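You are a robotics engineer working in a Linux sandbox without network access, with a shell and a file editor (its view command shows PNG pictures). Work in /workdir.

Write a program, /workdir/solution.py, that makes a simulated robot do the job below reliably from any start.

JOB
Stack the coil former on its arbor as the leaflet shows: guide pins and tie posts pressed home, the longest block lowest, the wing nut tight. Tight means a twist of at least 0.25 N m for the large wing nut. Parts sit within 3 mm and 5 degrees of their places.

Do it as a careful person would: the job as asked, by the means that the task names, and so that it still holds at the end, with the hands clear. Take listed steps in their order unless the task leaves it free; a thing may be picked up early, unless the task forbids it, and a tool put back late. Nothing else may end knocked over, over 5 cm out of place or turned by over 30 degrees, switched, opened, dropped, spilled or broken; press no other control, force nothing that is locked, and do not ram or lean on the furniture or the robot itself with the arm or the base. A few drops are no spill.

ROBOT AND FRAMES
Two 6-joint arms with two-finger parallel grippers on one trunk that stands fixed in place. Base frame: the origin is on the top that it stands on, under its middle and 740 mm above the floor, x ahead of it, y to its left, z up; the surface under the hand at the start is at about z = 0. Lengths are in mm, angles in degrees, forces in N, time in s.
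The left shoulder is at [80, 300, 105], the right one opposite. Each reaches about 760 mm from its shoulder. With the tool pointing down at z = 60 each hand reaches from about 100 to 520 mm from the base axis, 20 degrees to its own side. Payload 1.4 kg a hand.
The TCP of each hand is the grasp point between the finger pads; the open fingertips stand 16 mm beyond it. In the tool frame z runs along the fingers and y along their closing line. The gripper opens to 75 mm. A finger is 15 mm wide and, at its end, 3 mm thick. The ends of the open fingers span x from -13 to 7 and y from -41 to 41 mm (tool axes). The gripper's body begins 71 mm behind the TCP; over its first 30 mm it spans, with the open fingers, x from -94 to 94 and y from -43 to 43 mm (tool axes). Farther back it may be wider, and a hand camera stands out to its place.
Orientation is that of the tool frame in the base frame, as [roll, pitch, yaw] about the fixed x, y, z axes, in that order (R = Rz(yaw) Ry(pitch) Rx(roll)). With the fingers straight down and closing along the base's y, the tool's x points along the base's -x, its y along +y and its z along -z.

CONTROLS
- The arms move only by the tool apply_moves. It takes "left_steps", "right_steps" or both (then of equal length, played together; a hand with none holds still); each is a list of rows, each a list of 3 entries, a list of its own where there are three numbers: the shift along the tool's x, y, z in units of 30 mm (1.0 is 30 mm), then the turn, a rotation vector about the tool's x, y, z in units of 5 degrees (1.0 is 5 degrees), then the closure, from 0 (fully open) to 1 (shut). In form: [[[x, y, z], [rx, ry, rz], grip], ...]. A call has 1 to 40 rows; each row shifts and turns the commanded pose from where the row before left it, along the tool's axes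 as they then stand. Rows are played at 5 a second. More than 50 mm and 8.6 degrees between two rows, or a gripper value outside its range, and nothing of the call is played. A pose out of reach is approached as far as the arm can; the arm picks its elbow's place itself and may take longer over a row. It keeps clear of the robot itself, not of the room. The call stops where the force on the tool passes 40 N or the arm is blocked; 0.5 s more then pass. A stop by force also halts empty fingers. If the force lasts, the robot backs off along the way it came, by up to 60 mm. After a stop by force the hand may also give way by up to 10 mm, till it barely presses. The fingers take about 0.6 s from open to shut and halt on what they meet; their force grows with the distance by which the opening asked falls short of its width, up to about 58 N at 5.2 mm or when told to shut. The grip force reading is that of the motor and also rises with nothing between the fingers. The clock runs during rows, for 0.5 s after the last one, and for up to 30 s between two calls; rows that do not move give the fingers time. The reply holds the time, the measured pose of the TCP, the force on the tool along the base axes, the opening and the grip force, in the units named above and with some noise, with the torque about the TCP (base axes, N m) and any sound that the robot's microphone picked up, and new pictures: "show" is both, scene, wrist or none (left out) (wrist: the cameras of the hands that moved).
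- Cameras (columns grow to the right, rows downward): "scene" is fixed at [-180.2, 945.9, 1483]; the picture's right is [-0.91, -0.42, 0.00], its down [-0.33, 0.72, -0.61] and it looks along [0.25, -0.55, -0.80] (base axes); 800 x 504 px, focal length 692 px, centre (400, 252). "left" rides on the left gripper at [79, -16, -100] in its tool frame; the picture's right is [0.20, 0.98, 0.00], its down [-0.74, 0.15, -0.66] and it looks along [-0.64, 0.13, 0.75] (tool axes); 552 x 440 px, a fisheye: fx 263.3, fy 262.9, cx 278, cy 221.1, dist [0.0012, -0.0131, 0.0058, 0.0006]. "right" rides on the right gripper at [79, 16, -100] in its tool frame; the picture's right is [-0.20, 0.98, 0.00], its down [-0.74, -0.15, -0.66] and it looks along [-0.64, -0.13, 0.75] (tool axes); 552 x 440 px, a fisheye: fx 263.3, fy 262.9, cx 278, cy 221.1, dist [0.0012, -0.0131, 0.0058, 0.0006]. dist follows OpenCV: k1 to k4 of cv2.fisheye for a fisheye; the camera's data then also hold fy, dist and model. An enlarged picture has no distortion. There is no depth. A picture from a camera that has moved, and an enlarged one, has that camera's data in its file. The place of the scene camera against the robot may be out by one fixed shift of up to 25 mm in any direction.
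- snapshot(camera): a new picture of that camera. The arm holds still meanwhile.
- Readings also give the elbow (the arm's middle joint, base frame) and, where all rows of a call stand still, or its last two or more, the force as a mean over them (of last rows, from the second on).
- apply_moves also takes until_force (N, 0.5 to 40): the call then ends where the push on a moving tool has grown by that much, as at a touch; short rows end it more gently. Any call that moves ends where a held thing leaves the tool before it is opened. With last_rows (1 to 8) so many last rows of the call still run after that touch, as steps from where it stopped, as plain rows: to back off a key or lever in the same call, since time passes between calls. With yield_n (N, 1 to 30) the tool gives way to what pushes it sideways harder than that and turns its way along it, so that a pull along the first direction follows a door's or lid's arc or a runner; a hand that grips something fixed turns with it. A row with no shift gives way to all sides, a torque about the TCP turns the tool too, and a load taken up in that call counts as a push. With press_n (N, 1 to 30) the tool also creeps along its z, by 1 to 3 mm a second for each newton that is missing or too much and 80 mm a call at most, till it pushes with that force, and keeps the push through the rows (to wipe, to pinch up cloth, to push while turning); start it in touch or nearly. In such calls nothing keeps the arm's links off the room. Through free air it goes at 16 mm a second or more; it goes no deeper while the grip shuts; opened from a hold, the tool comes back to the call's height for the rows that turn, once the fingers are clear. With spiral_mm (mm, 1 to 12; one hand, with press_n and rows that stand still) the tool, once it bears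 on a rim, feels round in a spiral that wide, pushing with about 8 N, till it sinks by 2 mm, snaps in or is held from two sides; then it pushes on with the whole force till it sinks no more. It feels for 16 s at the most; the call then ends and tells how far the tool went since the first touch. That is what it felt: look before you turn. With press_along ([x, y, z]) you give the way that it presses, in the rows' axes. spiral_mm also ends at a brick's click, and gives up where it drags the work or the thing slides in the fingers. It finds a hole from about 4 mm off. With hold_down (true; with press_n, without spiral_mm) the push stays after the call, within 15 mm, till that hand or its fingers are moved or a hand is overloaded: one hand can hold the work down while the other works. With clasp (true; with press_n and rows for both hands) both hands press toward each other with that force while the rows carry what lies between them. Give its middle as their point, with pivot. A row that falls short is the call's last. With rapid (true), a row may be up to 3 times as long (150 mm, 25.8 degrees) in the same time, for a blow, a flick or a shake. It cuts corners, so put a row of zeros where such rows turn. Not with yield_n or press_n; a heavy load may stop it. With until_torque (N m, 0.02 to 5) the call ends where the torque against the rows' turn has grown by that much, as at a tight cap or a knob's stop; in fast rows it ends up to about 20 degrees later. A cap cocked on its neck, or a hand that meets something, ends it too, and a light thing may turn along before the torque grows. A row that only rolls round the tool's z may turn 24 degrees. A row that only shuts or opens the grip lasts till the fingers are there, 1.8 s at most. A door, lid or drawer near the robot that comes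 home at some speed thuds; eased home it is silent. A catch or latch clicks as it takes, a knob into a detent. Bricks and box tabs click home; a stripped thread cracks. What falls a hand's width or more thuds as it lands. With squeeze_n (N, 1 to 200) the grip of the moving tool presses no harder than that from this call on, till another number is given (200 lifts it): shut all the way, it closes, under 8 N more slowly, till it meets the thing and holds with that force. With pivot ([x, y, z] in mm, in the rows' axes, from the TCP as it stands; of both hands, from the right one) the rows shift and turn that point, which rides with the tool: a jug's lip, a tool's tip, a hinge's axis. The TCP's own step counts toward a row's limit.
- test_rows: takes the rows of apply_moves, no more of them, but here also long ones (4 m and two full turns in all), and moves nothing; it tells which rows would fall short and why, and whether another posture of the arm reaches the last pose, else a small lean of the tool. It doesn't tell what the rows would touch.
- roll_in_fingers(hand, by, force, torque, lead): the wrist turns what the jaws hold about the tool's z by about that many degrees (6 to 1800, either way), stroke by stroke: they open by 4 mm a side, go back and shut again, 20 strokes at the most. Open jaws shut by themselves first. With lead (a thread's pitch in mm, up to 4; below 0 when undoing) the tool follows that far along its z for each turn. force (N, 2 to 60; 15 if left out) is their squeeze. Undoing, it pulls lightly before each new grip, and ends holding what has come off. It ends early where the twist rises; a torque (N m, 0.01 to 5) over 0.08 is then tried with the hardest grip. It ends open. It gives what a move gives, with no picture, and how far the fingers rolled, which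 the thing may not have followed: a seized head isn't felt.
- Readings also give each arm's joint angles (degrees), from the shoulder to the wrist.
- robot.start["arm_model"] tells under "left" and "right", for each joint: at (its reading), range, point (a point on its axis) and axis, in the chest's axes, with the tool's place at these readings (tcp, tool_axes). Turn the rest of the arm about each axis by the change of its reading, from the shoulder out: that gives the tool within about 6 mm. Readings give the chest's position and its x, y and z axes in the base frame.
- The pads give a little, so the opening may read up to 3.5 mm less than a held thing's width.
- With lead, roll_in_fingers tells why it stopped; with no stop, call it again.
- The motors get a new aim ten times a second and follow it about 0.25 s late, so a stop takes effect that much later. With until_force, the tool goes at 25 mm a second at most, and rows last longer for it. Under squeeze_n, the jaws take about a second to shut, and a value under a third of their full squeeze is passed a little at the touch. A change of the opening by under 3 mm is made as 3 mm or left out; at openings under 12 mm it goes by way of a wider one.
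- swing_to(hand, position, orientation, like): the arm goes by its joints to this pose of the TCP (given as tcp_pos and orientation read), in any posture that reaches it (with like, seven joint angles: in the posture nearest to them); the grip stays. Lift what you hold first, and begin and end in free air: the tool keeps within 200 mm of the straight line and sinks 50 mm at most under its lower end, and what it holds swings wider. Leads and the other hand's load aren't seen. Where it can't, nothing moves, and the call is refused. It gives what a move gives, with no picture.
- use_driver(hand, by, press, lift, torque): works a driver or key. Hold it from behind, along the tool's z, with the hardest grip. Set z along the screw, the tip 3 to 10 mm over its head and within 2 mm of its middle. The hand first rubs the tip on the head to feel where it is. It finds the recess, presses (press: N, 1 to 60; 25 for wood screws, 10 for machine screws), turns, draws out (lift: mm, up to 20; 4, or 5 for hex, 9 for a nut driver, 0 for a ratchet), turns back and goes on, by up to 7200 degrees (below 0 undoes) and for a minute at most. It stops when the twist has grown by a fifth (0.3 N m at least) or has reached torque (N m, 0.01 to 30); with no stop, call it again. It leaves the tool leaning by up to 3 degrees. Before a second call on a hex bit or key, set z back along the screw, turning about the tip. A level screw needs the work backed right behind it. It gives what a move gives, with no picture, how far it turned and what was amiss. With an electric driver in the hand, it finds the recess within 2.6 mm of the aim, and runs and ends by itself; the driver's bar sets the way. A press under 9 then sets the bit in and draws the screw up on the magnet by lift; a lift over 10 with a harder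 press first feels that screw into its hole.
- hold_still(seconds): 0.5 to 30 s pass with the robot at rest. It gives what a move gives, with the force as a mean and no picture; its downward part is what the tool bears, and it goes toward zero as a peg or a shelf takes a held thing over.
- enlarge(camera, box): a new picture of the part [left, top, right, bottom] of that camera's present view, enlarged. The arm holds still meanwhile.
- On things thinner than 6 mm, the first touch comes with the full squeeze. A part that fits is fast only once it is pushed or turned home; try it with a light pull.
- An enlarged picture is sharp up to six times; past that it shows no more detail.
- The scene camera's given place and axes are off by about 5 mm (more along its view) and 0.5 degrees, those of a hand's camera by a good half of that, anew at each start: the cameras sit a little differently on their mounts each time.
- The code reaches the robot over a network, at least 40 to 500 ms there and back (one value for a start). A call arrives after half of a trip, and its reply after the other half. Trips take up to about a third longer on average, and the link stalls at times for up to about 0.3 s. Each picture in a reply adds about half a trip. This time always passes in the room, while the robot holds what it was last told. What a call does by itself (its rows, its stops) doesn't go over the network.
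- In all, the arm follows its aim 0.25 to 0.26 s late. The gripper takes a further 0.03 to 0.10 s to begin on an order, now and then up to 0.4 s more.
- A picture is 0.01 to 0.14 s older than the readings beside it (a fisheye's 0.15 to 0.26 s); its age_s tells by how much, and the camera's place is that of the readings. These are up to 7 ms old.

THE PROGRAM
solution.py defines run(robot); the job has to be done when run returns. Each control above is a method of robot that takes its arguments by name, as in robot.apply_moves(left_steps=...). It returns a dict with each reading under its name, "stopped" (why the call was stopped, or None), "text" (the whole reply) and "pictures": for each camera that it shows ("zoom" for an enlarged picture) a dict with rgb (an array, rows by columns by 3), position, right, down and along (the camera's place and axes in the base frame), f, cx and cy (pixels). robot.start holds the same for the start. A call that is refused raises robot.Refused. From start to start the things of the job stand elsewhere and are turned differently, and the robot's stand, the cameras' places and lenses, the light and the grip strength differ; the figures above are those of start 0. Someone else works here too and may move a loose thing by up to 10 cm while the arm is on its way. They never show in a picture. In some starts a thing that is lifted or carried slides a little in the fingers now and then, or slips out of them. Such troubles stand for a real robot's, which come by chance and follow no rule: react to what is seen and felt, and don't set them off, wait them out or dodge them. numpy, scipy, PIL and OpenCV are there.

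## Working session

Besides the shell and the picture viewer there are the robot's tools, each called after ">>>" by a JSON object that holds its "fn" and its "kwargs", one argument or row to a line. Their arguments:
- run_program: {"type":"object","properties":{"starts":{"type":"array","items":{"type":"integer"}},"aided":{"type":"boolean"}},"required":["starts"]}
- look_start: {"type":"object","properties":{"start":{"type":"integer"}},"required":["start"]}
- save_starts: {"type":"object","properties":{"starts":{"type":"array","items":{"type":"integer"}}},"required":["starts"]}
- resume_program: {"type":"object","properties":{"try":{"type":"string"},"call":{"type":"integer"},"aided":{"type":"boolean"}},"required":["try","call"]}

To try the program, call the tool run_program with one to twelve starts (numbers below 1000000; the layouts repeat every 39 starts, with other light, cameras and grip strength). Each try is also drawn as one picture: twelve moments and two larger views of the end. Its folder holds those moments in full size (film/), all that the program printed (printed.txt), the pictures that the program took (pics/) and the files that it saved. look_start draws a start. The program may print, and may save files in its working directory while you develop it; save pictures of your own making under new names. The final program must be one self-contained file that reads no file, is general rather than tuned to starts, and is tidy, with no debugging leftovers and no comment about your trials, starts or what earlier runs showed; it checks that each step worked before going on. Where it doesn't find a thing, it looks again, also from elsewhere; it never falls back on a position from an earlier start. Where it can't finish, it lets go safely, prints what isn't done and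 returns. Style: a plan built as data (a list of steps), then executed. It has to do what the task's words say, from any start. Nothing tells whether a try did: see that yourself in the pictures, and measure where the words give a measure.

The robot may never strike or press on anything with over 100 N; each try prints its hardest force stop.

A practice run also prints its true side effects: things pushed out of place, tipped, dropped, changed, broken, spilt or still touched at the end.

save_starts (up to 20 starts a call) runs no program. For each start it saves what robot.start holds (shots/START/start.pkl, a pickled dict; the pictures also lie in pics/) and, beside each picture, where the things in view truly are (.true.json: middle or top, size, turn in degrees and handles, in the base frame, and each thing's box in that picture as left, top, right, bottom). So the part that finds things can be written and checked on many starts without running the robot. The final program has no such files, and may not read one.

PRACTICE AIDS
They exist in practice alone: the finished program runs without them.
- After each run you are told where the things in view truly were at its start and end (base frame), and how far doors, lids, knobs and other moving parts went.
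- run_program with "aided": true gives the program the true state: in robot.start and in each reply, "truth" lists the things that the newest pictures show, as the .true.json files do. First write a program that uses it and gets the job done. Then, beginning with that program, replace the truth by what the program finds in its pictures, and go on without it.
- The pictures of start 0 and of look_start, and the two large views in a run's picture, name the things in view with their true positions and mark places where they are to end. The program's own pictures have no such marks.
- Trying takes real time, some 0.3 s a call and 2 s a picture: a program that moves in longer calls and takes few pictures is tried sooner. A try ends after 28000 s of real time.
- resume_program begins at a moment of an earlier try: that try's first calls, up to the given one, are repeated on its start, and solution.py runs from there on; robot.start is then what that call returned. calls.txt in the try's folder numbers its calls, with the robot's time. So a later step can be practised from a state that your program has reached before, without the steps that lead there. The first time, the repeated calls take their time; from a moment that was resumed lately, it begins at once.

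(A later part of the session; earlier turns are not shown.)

```bash
cd /workdir; cat src/0*.py src/10_*.py src/20_*.py src/30_*.py
```

```text
"""Stack the coil former on its arbor as the leaflet shows.

The hand cameras find every part by colour and fit its known shape to the edges in the picture.  Sightings of
the arbor correct the arms' readings as the work goes on.  Grips and paths are searched in a model of the table,
and each step of PLAN is checked by sight before the next begins.

Lengths are in mm, angles in degrees, forces in N.  A pose is a 4 x 4 matrix; most helpers take stacks of them.
"""
import functools
import itertools
import math
from dataclasses import dataclass, field

import cv2
import numpy as np
from scipy.sparse.csgraph import dijkstra
from scipy.spatial import ConvexHull
from scipy.spatial.distance import cdist
from scipy.spatial.transform import Rotation

# ---------------------------------------------------------------------------------------------------- geometry

RAD = math.pi / 180
X, Y, Z = 0, 1, 2
inverse = np.linalg.inv


class Setback(Exception):
    """An attempt did not work; the message tells why."""


def norm(vectors):
    return np.linalg.norm(vectors, axis=-1)


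def unit(vectors):
    return vectors / (norm(vectors)[..., None] + 1e-12)


def grid(*values):
    """All combinations of the values, as one flat array for each of them."""
    return [axis.ravel() for axis in np.meshgrid(*values, indexing="ij")]


def shift(x=0.0, y=0.0, z=0.0):
    offset = np.stack(np.broadcast_arrays(x, y, z), -1)
    pose = np.zeros(offset.shape[:-1] + (4, 4)) + np.eye(4)
    pose[..., :3, 3] = offset
    return pose


def turn(axis, degrees):
    angle = np.asarray(degrees, float) * RAD
    pose = np.zeros(angle.shape + (4, 4)) + np.eye(4)
    i, j = (axis + 1) % 3, (axis + 2) % 3
    pose[..., i, i] = pose[..., j, j] = np.cos(angle)
    pose[..., j, i], pose[..., i, j] = np.sin(angle), -np.sin(angle)
    return pose


def twist(motion):
    """The pose for a shift and a rotation vector, six numbers in all."""
    motion = np.asarray(motion, float)
    pose = shift(*np.moveaxis(motion[..., :3], -1, 0))
    rotation = Rotation.from_rotvec(motion[..., 3:].reshape(-1, 3), degrees=True)
    pose[..., :3, :3] = rotation.as_matrix().reshape(pose.shape[:-2] + (3, 3))
    return pose


def untwist(pose):
    vector = Rotation.from_matrix(pose[..., :3, :3].reshape(-1, 3, 3)).as_rotvec(degrees=True)
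    return np.concatenate([where(pose), vector.reshape(pose.shape[:-2] + (3,))], -1)


def where(pose):
    return pose[..., :3, 3]


def carry(pose, points):
    return np.asarray(points, float) @ pose[:3, :3].T + pose[:3, 3]


def yaw_of(pose, axis=X):
    return np.degrees(np.arctan2(pose[..., 1, axis], pose[..., 0, axis]))


def between(start, end, fractions):
    """Poses on the straight way from one pose to another."""
    return start @ twist(np.outer(fractions, untwist(inverse(start) @ end)))


def tool_pose(heading, lean, roll=0.0):
    """Fingers down, camera looking along the heading; a lean swings the fingers ahead and lowers the camera."""
    return turn(Z, heading) @ turn(Y, 180 - np.asarray(lean, float)) @ turn(X, roll)


# ------------------------------------------------------------------------------------------------------ shapes

def box(xs, ys, zs):
    return np.column_stack(grid(xs, ys, zs)).astype(float)


def slab(length, width, radius, low, high):
    """The corners of a plate with rounded ends."""
    angles = np.linspace(0, 90, 9) * RAD
    quarter = np.column_stack([length / 2 - radius * (1 - np.cos(angles)), width / 2 - radius * (1 - np.sin(angles))])
    return np.array([[sx * x, sy * y, z] for x, y in quarter for sx in (1, -1) for sy in (1, -1) for z in (low, high)])


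def lathe(*profile):
    """The corners of a turned piece, from (radius, height) pairs."""
    angles = np.arange(0, 360, 15) * RAD
    return np.array([[r * math.cos(a), r * math.sin(a), z] for r, z in profile for a in angles])


class Shape:
    """A body of convex pieces, with samples of its edges (to see it) and of its surface (to avoid it).

    An edge sample holds a point, the edge's direction and the normals of the two faces that meet there.
    Holes are given as (x, z, diameter) of their rims, which lie in the top or the bottom of the first piece.
    """

    def __init__(self, pieces, holes=(), step=3.0, spacing=5.0):
        self.hulls = [ConvexHull(corners) for corners in pieces]
        planes = [np.unique(hull.equations.round(4), axis=0) for hull in self.hulls]
        self.planes = np.vstack(planes)
        self.firsts = np.cumsum([0] + [len(p) for p in planes[:-1]])
        self.corners = np.vstack([hull.points[hull.vertices] for hull in self.hulls])
        self.middle = (self.corners.min(0) + self.corners.max(0)) / 2
        self.radius = norm(self.corners - self.middle).max()
        self.holes, self.step, self.spacing = holes, step, spacing

    def edges(self):
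        samples = []
        for hull in self.hulls:
            normals = hull.equations[:, :3]
            for i, k in np.ndindex(hull.neighbors.shape):
                j = hull.neighbors[i, k]
                if i < j and normals[i] @ normals[j] < 0.9999:
                    a, b = hull.points[np.delete(hull.simplices[i], k)]
                    count = math.ceil(norm(b - a) / self.step)
                    samples += [[a + (b - a) * (n + 0.5) / count, unit(b - a), normals[i], normals[j]]
                                for n in range(count)]
        points, _, first, second = np.swapaxes(samples, 0, 1)
        seam = (self.distance(points + first) < 0.42) | (self.distance(points + second) < 0.42)
        samples = list(np.array(samples)[~seam])
        for x, z, diameter in self.holes:
            face = [0, 0, 1 if z >= self.hulls[0].max_bound[Z] else -1]
            for rim in turn(Z, np.arange(0, 360, 22.5)):
                samples.append([rim[:3, X] * diameter / 2 + [x, 0, z], rim[:3, Y], face, face])
        return np.array(samples, float)

    def cloud(self):
        points = [self.corners, self.edges[:, 0]]
        random = np.random.default_rng(0)
        for hull in self.hulls:
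            for a, b, c in hull.points[hull.simplices]:
                count = int(4 * norm(np.cross(b - a, c - a)) / self.spacing ** 2)
                points.append(random.dirichlet((1, 1, 1), count) @ [a, b, c])
        points = np.vstack(points)
        return points[np.unique(np.floor(points / self.spacing), axis=0, return_index=True)[1]]

    def distance(self, points):
        """How far each point lies outside the body, at least."""
        heights = self.planes[:, :3] @ points.T + self.planes[:, 3:]
        return np.maximum.reduceat(heights, self.firsts).min(0)

    def hides(self, eye, points, grow=0.0):
        """Which points lie behind the body, grown by so much, as seen from the eye."""
        at_eye = (self.planes[:, :3] @ eye + self.planes[:, 3] - grow)[:, None]
        at_point = self.planes[:, :3] @ points.T + self.planes[:, 3:] - grow
        crossing = at_eye / (at_eye - at_point + 1e-9)
        enter = np.where(at_eye > 0, np.where(at_point > 0, 2, crossing), 0)
        leave = np.where((at_eye <= 0) & (at_point > 0), crossing, 1)
        return (np.maximum.reduceat(enter, self.firsts) < np.minimum.reduceat(leave, self.firsts)).any(0)

    def outline(self, eye):
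        """The edge samples that face the eye: silhouettes, creases and rims of holes."""
        points, _, first, second = self.edges.swapaxes(0, 1)
        sight = unit(eye - points)
        facing = np.stack([(first * sight).sum(1), (second * sight).sum(1)])
        bend = (first * second).sum(1)
        silhouette = (facing[0] > 0) != (facing[1] > 0)
        crease = (facing.min(0) > 0) & (bend < 0.85)
        rim = (facing[0] > 0.3) & (bend > 0.99999)
        edges = self.edges[silhouette | crease | rim]
        return edges[~self.hides(eye, edges[:, 0], -0.3)]


OPEN = 75.0
FINGER = [[(7, 16, 2.7), (-4, 16, 2.7), (-16.2, 2.2, 4), (-26.4, -13, 6), (8.6, -13, 6.7)],
          [(-26.4, -13, 6), (8.6, -13, 6.7), (-49, -45, 15), (9.2, -45, 19.3)],
          [(-49, -45, 15), (9.2, -45, 19.3), (9.5, -58, 25), (9.5, -71, 25), (-93, -71, 18), (-93, -56, 18)]]


def fingers(opening, count):
    """The outermost pieces of both fingers; FINGER gives each as (x, z, thickness) along its rim."""
    return [np.array([[x, side * (opening / 2 + out), z] for x, z, thick in rim for out in (0, thick)])
            for rim in FINGER[:count] for side in (1, -1)]


@functools.lru_cache(maxsize=None)
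def gripper(opening, side=0):
    """The gripper in the tool frame; for the left (1) or right (-1) hand with its camera."""
    pieces = fingers(opening, 3) + [box((-95, 11), (-44, 44), (-94, -71)), box((-73, -11), (-31, 31), (-170, -94))]
    if side:
        pieces += [box((72, 104), (-16 * side - 15, -16 * side + 15), (-119, -86)),
                   np.vstack([box((-11, -10), (-12, 12), (-134, -112)), box((80, 81), (-24, 24), (-124, -106))])]
    return Shape(pieces, step=8, spacing=10)


# -------------------------------------------------------------------------------------------------- kinematics

SHOULDER, UPPER_ARM, FOREARM, ELBOW_STEP, WRIST, HAND, TCP_STEP = 20.0, 264.0, 245.0, 60.0, 74.0, 165.7, 44.0
LOWEST = np.array([-148, -88, 22, -88, 12, -118.0])
HIGHEST = np.array([173, 118, 170, 88, 168, 118.0])
STIFFNESS = np.array([80, 80, 80, 10, 10, 10.0])                # N m per radian
FRICTION = np.array([0.5, 0.8, 0.73, 0.79, 0.8, 0.65])          # by so much a moving joint trails its aim
BACKLASH = np.array([0.17, 0.04, 0.03, 0.04, 0.10, 0.07])       # by so much more than its reading tells


def arm_base(side):
    return np.array([60.0, 300.0 * side, 105.0])


def links(joints, side):
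    """The frames after each of the six joints, and the tool's."""
    q = np.moveaxis(np.asarray(joints, float), -1, 0)
    steps = [shift(*arm_base(side)) @ turn(Z, -side * q[0]),
             shift(SHOULDER) @ turn(Y, q[1]),
             shift(z=UPPER_ARM) @ turn(Y, q[2]),
             shift(-ELBOW_STEP, 0, FOREARM) @ turn(Y, q[3]),
             shift(z=WRIST) @ turn(X, side * (90 - q[4])),
             shift(z=HAND) @ turn(Z, -side * q[5]),
             shift(TCP_STEP)]
    return np.stack(list(itertools.accumulate(steps, np.matmul)), -3)


def forward(joints, side):
    return links(joints, side)[..., -1, :, :]


def joint_axes(frames, side):
    axes = [(Z, -side), (Y, 1), (Y, 1), (Y, 1), (X, -side), (Z, -side)]
    return np.stack([sign * frames[..., n, :3, axis] for n, (axis, sign) in enumerate(axes)], -2)


def backward(pose, side):
    """The joint angles for tool poses; not a number where they lie too far."""
    along = pose[..., :3, Z]
    x, y, z = np.moveaxis(where(pose) - HAND * along - TCP_STEP * pose[..., :3, X] - arm_base(side), -1, 0)
    swing = np.arctan2(y, x)
    ahead = along[..., X] * np.cos(swing) + along[..., Y] * np.sin(swing)
    aside = np.arcsin(np.clip(along[..., Y] * np.cos(swing) - along[..., X] * np.sin(swing), -1, 1))
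    pitch = np.arctan2(ahead, along[..., Z]) % (2 * math.pi)
    out, up = np.hypot(x, y) - SHOULDER - WRIST * np.sin(pitch), z - WRIST * np.cos(pitch)
    lower = math.hypot(FOREARM, ELBOW_STEP)
    cosine = (out ** 2 + up ** 2 - UPPER_ARM ** 2 - lower ** 2) / (2 * UPPER_ARM * lower)
    bend = np.arccos(np.where(abs(cosine) <= 1, cosine, np.nan))
    shoulder = np.arctan2(out, up) - np.arctan2(lower * np.sin(bend), UPPER_ARM + lower * cosine)
    elbow = bend + math.atan2(ELBOW_STEP, FOREARM)
    wrist = (pitch - shoulder - elbow + math.pi) % (2 * math.pi) - math.pi
    rest = inverse(turn(Z, swing / RAD) @ turn(Y, pitch / RAD) @ turn(X, -aside / RAD)) @ pose
    return np.stack([-side * swing, shoulder, elbow, wrist, math.pi / 2 + side * aside,
                     -side * yaw_of(rest) * RAD], -1) / RAD


def leeway(joints):
    """How many degrees the joint that is nearest to its limit has left."""
    return np.nan_to_num(np.minimum(joints - LOWEST, HIGHEST - joints).min(-1), nan=-99)


def arm_balls(joints, side):
    """Centres of balls of ARM_RADIUS that cover the arm from the upper arm's middle to the wrist."""
    frames = links(joints, side)
    elbow = where(frames[..., 2, :, :] @ shift(-ELBOW_STEP, 0, 50))
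    spine = [where(frames[..., 1, :, :] @ shift(z=110)), where(frames[..., 2, :, :]), elbow,
             where(frames[..., 3, :, :]), where(frames[..., 4, :, :])]
    return np.stack([a + (b - a) * (n + 1) / count for a, b, count in zip(spine, spine[1:], (4, 2, 5, 2))
                     for n in range(count)], -2)


ARM_RADIUS = 48.0


class ArmModel:
    """Where the tool and its camera truly are at given readings.

    The errors are the joints' zero points, the shift of the arm's base, the camera's place on its mount and the
    joints' sag under the hand's weight.
    """

    SPREAD = np.array([2.5] * 6 + [9.0] * 3 + [2.0, 2.0, 3.5] + [0.3] * 3 + [0.12] * 4)

    def __init__(self, side, mount):
        self.side, self.mount = side, mount
        self.errors = np.zeros(len(self.SPREAD))

    def true_joints(self, joints, errors):
        frames = links(joints, self.side)
        levers = where(frames[..., 5:6, :, :] @ shift(z=-100)) - where(frames[..., :6, :, :])
        loads = (np.cross(levers, [0, 0, -0.01]) * joint_axes(frames, self.side)).sum(-1)
        sag = np.insert(errors[..., 15:] * [0.3, 0.3, 2, 2], [0, 4], 0, axis=-1)
        return joints + errors[..., :6] + sag * loads

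    def tool(self, joints, errors=None):
        errors = self.errors if errors is None else errors
        pose = forward(self.true_joints(joints, errors), self.side)
        pose[..., :3, 3] += errors[..., 6:9]
        return pose

    def lens(self, errors=None):
        """The camera in the tool frame."""
        return self.mount @ twist((self.errors if errors is None else errors)[..., 9:15])

    def camera(self, joints, errors=None):
        return self.tool(joints, errors) @ self.lens(errors)

    def joints(self, pose):
        wanted = backward(shift(*-self.errors[6:9]) @ pose, self.side)
        guess = wanted - self.errors[:6]
        return guess + wanted - self.true_joints(guess, self.errors)

cat: 'src/0*.py': No such file or directory
```

```bash
cd /workdir; cat src/40_*.py src/50_*.py
```

```text
# ------------------------------------------------------------------------------------------------------- hands

TRAVEL, CARRY, SLOW, CREEP = 36.0, 26.0, 10.0, 4.0      # mm a row


def camera_pose(picture):
    pose = shift(*picture["position"])
    axes = np.column_stack([picture["right"], picture["down"], picture["along"]])
    pose[:3, :3] = Rotation.from_matrix(axes).as_matrix()
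    return pose


def strides(poses):
    """The size of each step between poses, in mm; a degree counts as five."""
    steps = untwist(inverse(poses[:-1]) @ poses[1:])
    return np.maximum(norm(steps[:, :3]), 5 * norm(steps[:, 3:]))


class Hand:
    """One arm, steered joint by joint so that friction and softness can be allowed for."""

    def __init__(self, robot, name):
        self.robot, self.name, self.side = robot, name, 1 if name == "left" else -1
        self.aim = None
        self.take(robot.start)
        self.model = ArmModel(self.side, inverse(self.reading) @ camera_pose(robot.start["pictures"][name]))
        self.trail = np.array([FRICTION, -FRICTION])    # aim less place, after a move up and after a move down
        self.closure = 0.0
        grey = robot.start["pictures"][name]["rgb"][350:430, 210:310].mean((0, 1))      # the gripper's own body
        self.balance = np.float32(grey.mean() / grey)
        self.held = None                                # the thing in the fingers
        self.hold = None                                # its pose in the tool frame

    def take(self, reply):
        self.reading = shift(*reply[self.name + "_tcp_pos"])
        self.reading[:3, :3] = Rotation.from_euler("xyz", reply[self.name + "_orientation"], degrees=True).as_matrix()
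        self.opening = reply[self.name + "_grip_width"]
        self.force = np.array(reply.get(self.name + "_mean force", reply[self.name + "_ft_force"]))
        joints = backward(self.reading, self.side)
        if np.isnan(joints).any():
            joints = np.delete(reply[self.name + "_joint angles"], 2)
        if self.aim is None:
            self.aim = joints
        self.joints = joints - BACKLASH * np.clip((self.aim - joints) / (0.5 * FRICTION), -1, 1)

    @property
    def pose(self):
        return self.model.tool(self.joints)

    @property
    def shape(self):
        return gripper(round(self.opening), self.side)

    def anchor(self):
        """Tell the arm to stay where it is; rows count from the commanded pose, and after this that is known."""
        pose = self.reading
        self.aim = backward(pose, self.side)
        angles = Rotation.from_matrix(pose[:3, :3]).as_euler("xyz", degrees=True)
        try:
            self.take(self.robot.swing_to(hand=self.name, position=where(pose).tolist(), orientation=angles.tolist()))
        except self.robot.Refused:
            pass

    def play(self, aims, rest=2, **options):
        """Send these joint aims as rows, and then some rows of rest."""
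        aims = np.vstack([self.aim, *aims])
        parts = np.ceil(strides(forward(aims, self.side)) / 41).clip(1).astype(int)
        aims = [a + (b - a) * (n + 1) / count for a, b, count in zip(aims, aims[1:], parts) for n in range(count)]
        aims += aims[-1:] * rest
        for first in range(0, len(aims), 40):
            poses = forward([self.aim] + aims[first:first + 40], self.side)
            steps = untwist(inverse(poses[:-1]) @ poses[1:])
            rows = [[(step[:3] / 30).tolist(), (step[3:] / 5).tolist(), self.closure] for step in steps]
            reply = self.robot.apply_moves(**{self.name + "_steps": rows}, show="none", **options)
            self.aim = aims[first + len(rows) - 1]
            self.take(reply)
            if reply["stopped"] and "left the" not in reply["stopped"]:
                self.anchor()
                raise Setback(f"the {self.name} arm was stopped: {reply['stopped']}")

    def follow(self, path, pace=TRAVEL, free=True):
        """Go through these joint angles, easing in and out; each joint is aimed past its place by what it trails."""
        path = np.vstack([self.joints, *path])
        path = np.vstack([np.linspace(a, b, 6)[:-1] for a, b in zip(path, path[1:])] + [path[-1]])
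        length = np.concatenate([[0], np.cumsum(strides(forward(path, self.side)))]) + 1e-6 * np.arange(len(path))
        count = math.ceil(length[-1] / pace) + 2
        speed = np.minimum(np.minimum(np.arange(count) + 1, count - np.arange(count)), 3)
        marks = np.cumsum(speed) / speed.sum() * length[-1]
        places = np.column_stack([np.interp(marks, length, column) for column in path.T])
        aims, aim, reached, way = [], self.aim, self.joints, np.zeros(6)
        for place in places:
            moves = abs(place - reached) > np.where(way * (place - reached) > 0, 0, 0.1)
            way = np.where(moves, np.sign(place - reached), way)
            aim = np.where(moves, place + np.where(way > 0, *self.trail), aim)
            reached = np.where(moves, place, reached)
            aims.append(aim)
        self.play(aims)
        if free:
            self.learn_trail(way * (abs(places[-1] - places[max(-4, -count)]) > 0.5))

    def learn_trail(self, way):
        trail = self.aim - self.joints
        if abs(trail).max() > 4:
            self.anchor()
            raise Setback(f"the {self.name} arm did not get where it was sent")
        for row, sign in enumerate((1, -1)):
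            self.trail[row] += 0.2 * (way == sign) * np.clip(trail - self.trail[row], -0.4, 0.4)

    def line(self, pose, pace=SLOW, free=True):
        """Go straight to a pose of the tool."""
        start = self.pose
        count = math.ceil(strides(np.array([start, pose]))[0] / 15 + 1e-6)
        path = self.model.joints(between(start, pose, (np.arange(count) + 1) / count))
        if leeway(path).min() < 0:
            raise Setback(f"the {self.name} arm cannot reach so far")
        self.follow(path, pace, free)

    def deflection(self, force, point):
        """How far the aims must lie past the joints for this force at a point."""
        frames = links(self.joints, self.side)
        moments = np.cross(point - where(frames[:6]), force) / 1000
        return (moments * joint_axes(frames, self.side)).sum(1) / STIFFNESS / RAD

    def grip(self, opening, squeeze=200):
        self.closure = float(np.clip(1 - opening / OPEN, 0, 1))
        self.play([self.aim], rest=2, squeeze_n=squeeze)

    def picture(self, zoom=None):
        if zoom is None:
            return self.robot.snapshot(camera=self.name)["pictures"][self.name]
        return self.robot.enlarge(camera=self.name, box=zoom)["pictures"]["zoom"]


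# ------------------------------------------------------------------------------------------------------ seeing

FIELD_OF_VIEW = 59.5                    # from the axis to the rim of the lens


@dataclass
class Fit:
    """A shape fitted to edges.  What the edges alone tell about a further motion is rows @ motion = values."""
    pose: np.ndarray
    support: float                      # the share of the expected edges that is there
    seen: float                         # the share of the outline that is in view
    rows: np.ndarray = None
    values: np.ndarray = None


class View:
    """A hand camera's picture, with the camera's pose and the joint angles at which it was taken."""

    def __init__(self, hand, picture):
        self.hand, self.picture = hand, picture
        self.joints, self.gripper = hand.joints, gripper(round(hand.opening))
        self.pose = hand.model.camera(hand.joints)
        self.image = cv2.GaussianBlur(picture["rgb"].astype(np.float32) * hand.balance, (0, 0), 0.7)

    @property
    def eye(self):
        return where(self.pose)

    @property
    def tool(self):
        return self.pose @ inverse(self.hand.model.lens())

    def pixels(self, points):
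        picture, local = self.picture, carry(inverse(self.pose), points)
        if picture.get("model") == "fisheye":
            radius = norm(local[..., :2]) + 1e-9
            angle = np.arctan2(radius, local[..., Z])
            scale = angle * np.polyval([*picture["dist"][::-1], 1], np.minimum(angle, 1.3) ** 2) / radius
        else:
            scale = 1 / np.maximum(local[..., Z], 1)
        focal = [picture["f"], picture.get("fy", picture["f"])]
        return local[..., :2] * scale[..., None] * focal + [picture["cx"], picture["cy"]]

    def frames(self, points):
        """Which points fall inside the picture."""
        pixels, size = self.pixels(points), np.array(self.image.shape[1::-1])
        ahead = unit(points - self.eye) @ self.pose[:3, Z] > math.cos(FIELD_OF_VIEW * RAD)
        return ahead & ((pixels > 3) & (pixels < size - 4)).all(-1)

    def with_gripper(self, blockers):
        """Blockers are (shape, pose, allowance); None stands for none, not even the camera's own gripper."""
        return [] if blockers is None else [(self.gripper, self.tool, 1.0), *blockers]

    def shows(self, points, blockers):
        """Which points are in plain view."""
        shown = self.frames(points)
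        for shape, pose, grow in self.with_gripper(blockers):
            back = inverse(pose)
            shown[shown] = ~shape.hides(carry(back, self.eye), carry(back, points[shown]), grow)
        return shown

    def cover(self, blockers):
        """A mask of the pixels that the gripper and the blockers take up."""
        mask = np.zeros(self.image.shape[:2], np.float32)
        for shape, pose, _ in self.with_gripper(blockers):
            for hull in shape.hulls:
                corners = carry(pose, hull.points[hull.vertices])
                points = np.linspace(corners, corners[:, None], 5).reshape(-1, 3) if len(corners) < 20 else corners
                points = points[unit(points - self.eye) @ self.pose[:3, Z] > 0.1]
                if len(points) > 2:
                    cv2.fillConvexPoly(mask, cv2.convexHull(self.pixels(points).astype(np.int32)), 1)
        return cv2.dilate(mask, np.ones((5, 5)))

    def sample(self, image, pixels):
        """The image's values at pixels that are given as a table of (column, row)."""
        return cv2.remap(image, pixels.astype(np.float32), None, cv2.INTER_LINEAR, borderMode=cv2.BORDER_CONSTANT)

    def grain(self):
        """The direction of the edge at each pixel, as cosine and sine of twice its angle; zero where there is none."""
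        dx, dy = (cv2.Sobel(self.image, cv2.CV_32F, *order, scale=1 / 8) for order in ((1, 0), (0, 1)))
        xx, xy, yy = ((a * b).sum(2) for a, b in ((dx, dx), (dx, dy), (dy, dy)))
        return np.dstack([xx - yy, 2 * xy]) / (xx + yy + 5 ** 2)[..., None]

    def expect(self, shape, pose, blockers):
        """The shape's edge points that should show, their pixels and normals, and their share of the outline."""
        edges = shape.outline(carry(inverse(pose), self.eye))
        shown = self.shows(carry(pose, edges[:, 0]), blockers)
        points, directions = edges[shown, 0], edges[shown, 1]
        pixels = self.pixels(carry(pose, points))
        along = unit(self.pixels(carry(pose, points + 0.1 * directions)) - pixels)
        return points, pixels, along[:, ::-1] * [1, -1], shown.sum() / max(len(shown), 1)

    def agreement(self, pixels, normals, shifts=np.zeros((1, 2))):
        """How well the picture's edges run like the expected ones, for each shift of them and each point."""
        twice = np.column_stack([normals[:, 0] ** 2 - normals[:, 1] ** 2, 2 * normals[:, 0] * normals[:, 1]])
        return (self.sample(self.grain, pixels + shifts[:, None]) * twice).sum(-1)

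    def nearest_edges(self, pixels, normals, reach):
        """How far along its normal each pixel is from an edge; not a number where none is within reach."""
        steps = np.arange(-reach - 1, reach + 1.01, 0.5)
        line = pixels[:, None] + steps[:, None] * normals[:, None]
        aside = normals[:, None, ::-1] * [1, -1]
        profile = sum(self.sample(self.image, line + k * aside) for k in (-1, 0, 1)) / 3
        slope, steps = norm(profile[:, 2:] - profile[:, :-2]), steps[2:-2]
        before, here, after = slope[:, :-2], slope[:, 1:-1], slope[:, 2:]
        peaks = (here >= after) & (here > before) & (here > 4)
        rating = peaks * np.minimum(here, 20 + 0.15 * here) * np.exp(-0.5 * (steps / (0.8 * reach)) ** 2)
        best = np.arange(len(pixels)), rating.argmax(1)
        fine = 0.25 * (before - after)[best] / np.minimum((before - 2 * here + after)[best], -1e-6)
        return np.where(peaks[best], steps[best[1]] + fine, np.nan)

    def align(self, shape, poses, reach, blockers=()):
        """Shift each guess across the picture by up to reach mm to where it fits best; best guesses first."""
        rated = []
        for pose in poses:
            _, pixels, normals, seen = self.expect(shape, pose, blockers)
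            if seen < 0.25:
                continue
            middle = carry(pose, shape.middle)
            across = np.linalg.svd([middle - self.eye])[2][1:]
            scale = self.pixels(middle + across) - self.pixels(middle)
            count = min(math.ceil(reach * norm(scale).max() / 1.5), 22)
            moves = np.column_stack(grid(*[np.linspace(-reach, reach, 2 * count + 1)] * 2))
            thin = slice(None, None, 1 + len(pixels) // 200)
            rating = self.agreement(pixels[thin], normals[thin], moves @ scale).mean(1) - 0.05 * norm(moves) / reach
            rated.append((rating.max() * min(1, 0.6 + 0.5 * seen), shift(*moves[rating.argmax()] @ across) @ pose))
        return [pose for _, pose in sorted(rated, key=lambda entry: -entry[0])]


def fit(shape, start, frame, spread, views, blockers=(), reaches=(4, 3, 2, 2), guess=None):
    """Fit a shape to the edges in the views.

    It is expected at start, give or take the spread: shifts along and turns about the axes of the frame.
    The search begins at the guess.
    """
    back = inverse(frame)
    motion = np.zeros(6) if guess is None else untwist(back @ guess @ inverse(start) @ frame)
    placed = lambda: frame @ twist(motion) @ back @ start
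    for reach in reaches:
        matches, supported, seen = [], [], []
        for view in views:
            points, pixels, normals, share = view.expect(shape, placed(), blockers)
            seen.append(share)
            if len(points) >= 8:
                offsets = view.nearest_edges(pixels, normals, reach)
                supported.append((abs(offsets) < 1) & (view.agreement(pixels, normals)[0] > 0.25))
                found = np.isfinite(offsets)
                matches.append((view, points[found], normals[found], ((pixels * normals).sum(1) + offsets)[found]))
        if not matches:
            return Fit(start, 0.0, 0.0)
        for _ in range(3):
            rows, misses = [], []
            for view, points, normals, targets in matches:
                points = carry(placed(), points)
                probes = points + np.vstack([np.zeros(3), 0.01 * frame[:3, :3].T])[:, None]
                places = (view.pixels(probes) * normals).sum(-1)
                slopes = (places[1:] - places[0]).T / 0.01
                miss = targets - places[0]
                weight = 2 * min(1, 8 / math.sqrt(len(miss) + 1)) / np.hypot(1, miss / (0.2 * reach))
                levers = carry(back, points) - motion[:3]
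                rows.append(weight[:, None] * np.hstack([slopes, np.cross(levers, slopes) * RAD]))
                misses.append(weight * miss)
            rows = np.vstack(rows)
            values = np.concatenate(misses) + rows @ motion
            motion = np.linalg.solve(rows.T @ rows + np.diag(1 / np.square(spread)), rows.T @ values)
    return Fit(placed(), np.concatenate(supported).mean(), max(seen), rows, values - rows @ motion)


class Calibration:
    """Works out both arms' errors, and the arbor's place, from all sightings of the arbor and of the fingers."""

    NOISE = np.array([0.25] * 3 + [0.08] * 3)           # of a camera's pose, beyond what the arm's model explains

    def __init__(self, hands, arbor):
        self.hands, self.arbor = hands, arbor
        self.sightings = {hand: [] for hand in hands}

    def add(self, view, found, of_arbor=True):
        """Keep a fit that was made in the camera's frame."""
        basis, rows = np.linalg.qr(found.rows)
        damping = inverse(np.linalg.cholesky(np.eye(6) + (rows * self.NOISE ** 2) @ rows.T))
        self.sightings[view.hand].append((view.joints, of_arbor, inverse(found.pose) @ view.pose,
                                          damping @ rows, damping @ basis.T @ found.values))

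    def misses(self, hand, errors, arbor):
        """For each set of errors and each sighting, how far they disagree."""
        joints, of_arbor, seen, rows, values = map(np.array, zip(*self.sightings[hand]))
        errors = errors[:, None]
        expected = np.where(of_arbor[:, None, None], inverse(hand.model.camera(joints, errors)) @ arbor[:, None],
                            inverse(hand.model.lens(errors)))
        return (rows @ untwist(expected @ seen)[..., None])[..., 0] - values

    def solve(self, rounds=2):
        size = len(ArmModel.SPREAD)
        probes = 1e-3 * np.vstack([np.zeros(size + 3), np.eye(size + 3)])
        level = lambda moves: shift(moves[..., 0], moves[..., 1]) @ self.arbor.pose @ turn(Z, moves[..., 2])
        for _ in range(rounds):
            spread = np.concatenate([ArmModel.SPREAD, ArmModel.SPREAD, [100] * 3])
            rows = [np.diag(1 / spread)]
            values = [-np.concatenate([hand.model.errors for hand in self.hands] + [np.zeros(3)]) / spread]
            for n, hand in enumerate(self.hands):
                if self.sightings[hand]:
                    misses = self.misses(hand, hand.model.errors + probes[:, :size], level(probes[:, size:]))
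                    lengths = norm(misses[0])
                    misses /= np.hypot(1, lengths / max(4, 2 * np.median(lengths)))[:, None]
                    block = np.zeros((misses[0].size, len(spread)))
                    block[:, np.r_[n * size:(n + 1) * size, -3:0]] = (misses[1:] - misses[0]).reshape(size + 3, -1).T
                    rows.append(block / 1e-3)
                    values.append(-misses[0].ravel())
            step = np.linalg.lstsq(np.vstack(rows), np.concatenate(values), rcond=None)[0]
            for n, hand in enumerate(self.hands):
                hand.model.errors = hand.model.errors + step[n * size:(n + 1) * size]
            self.arbor.pose = level(step[-3:])
```

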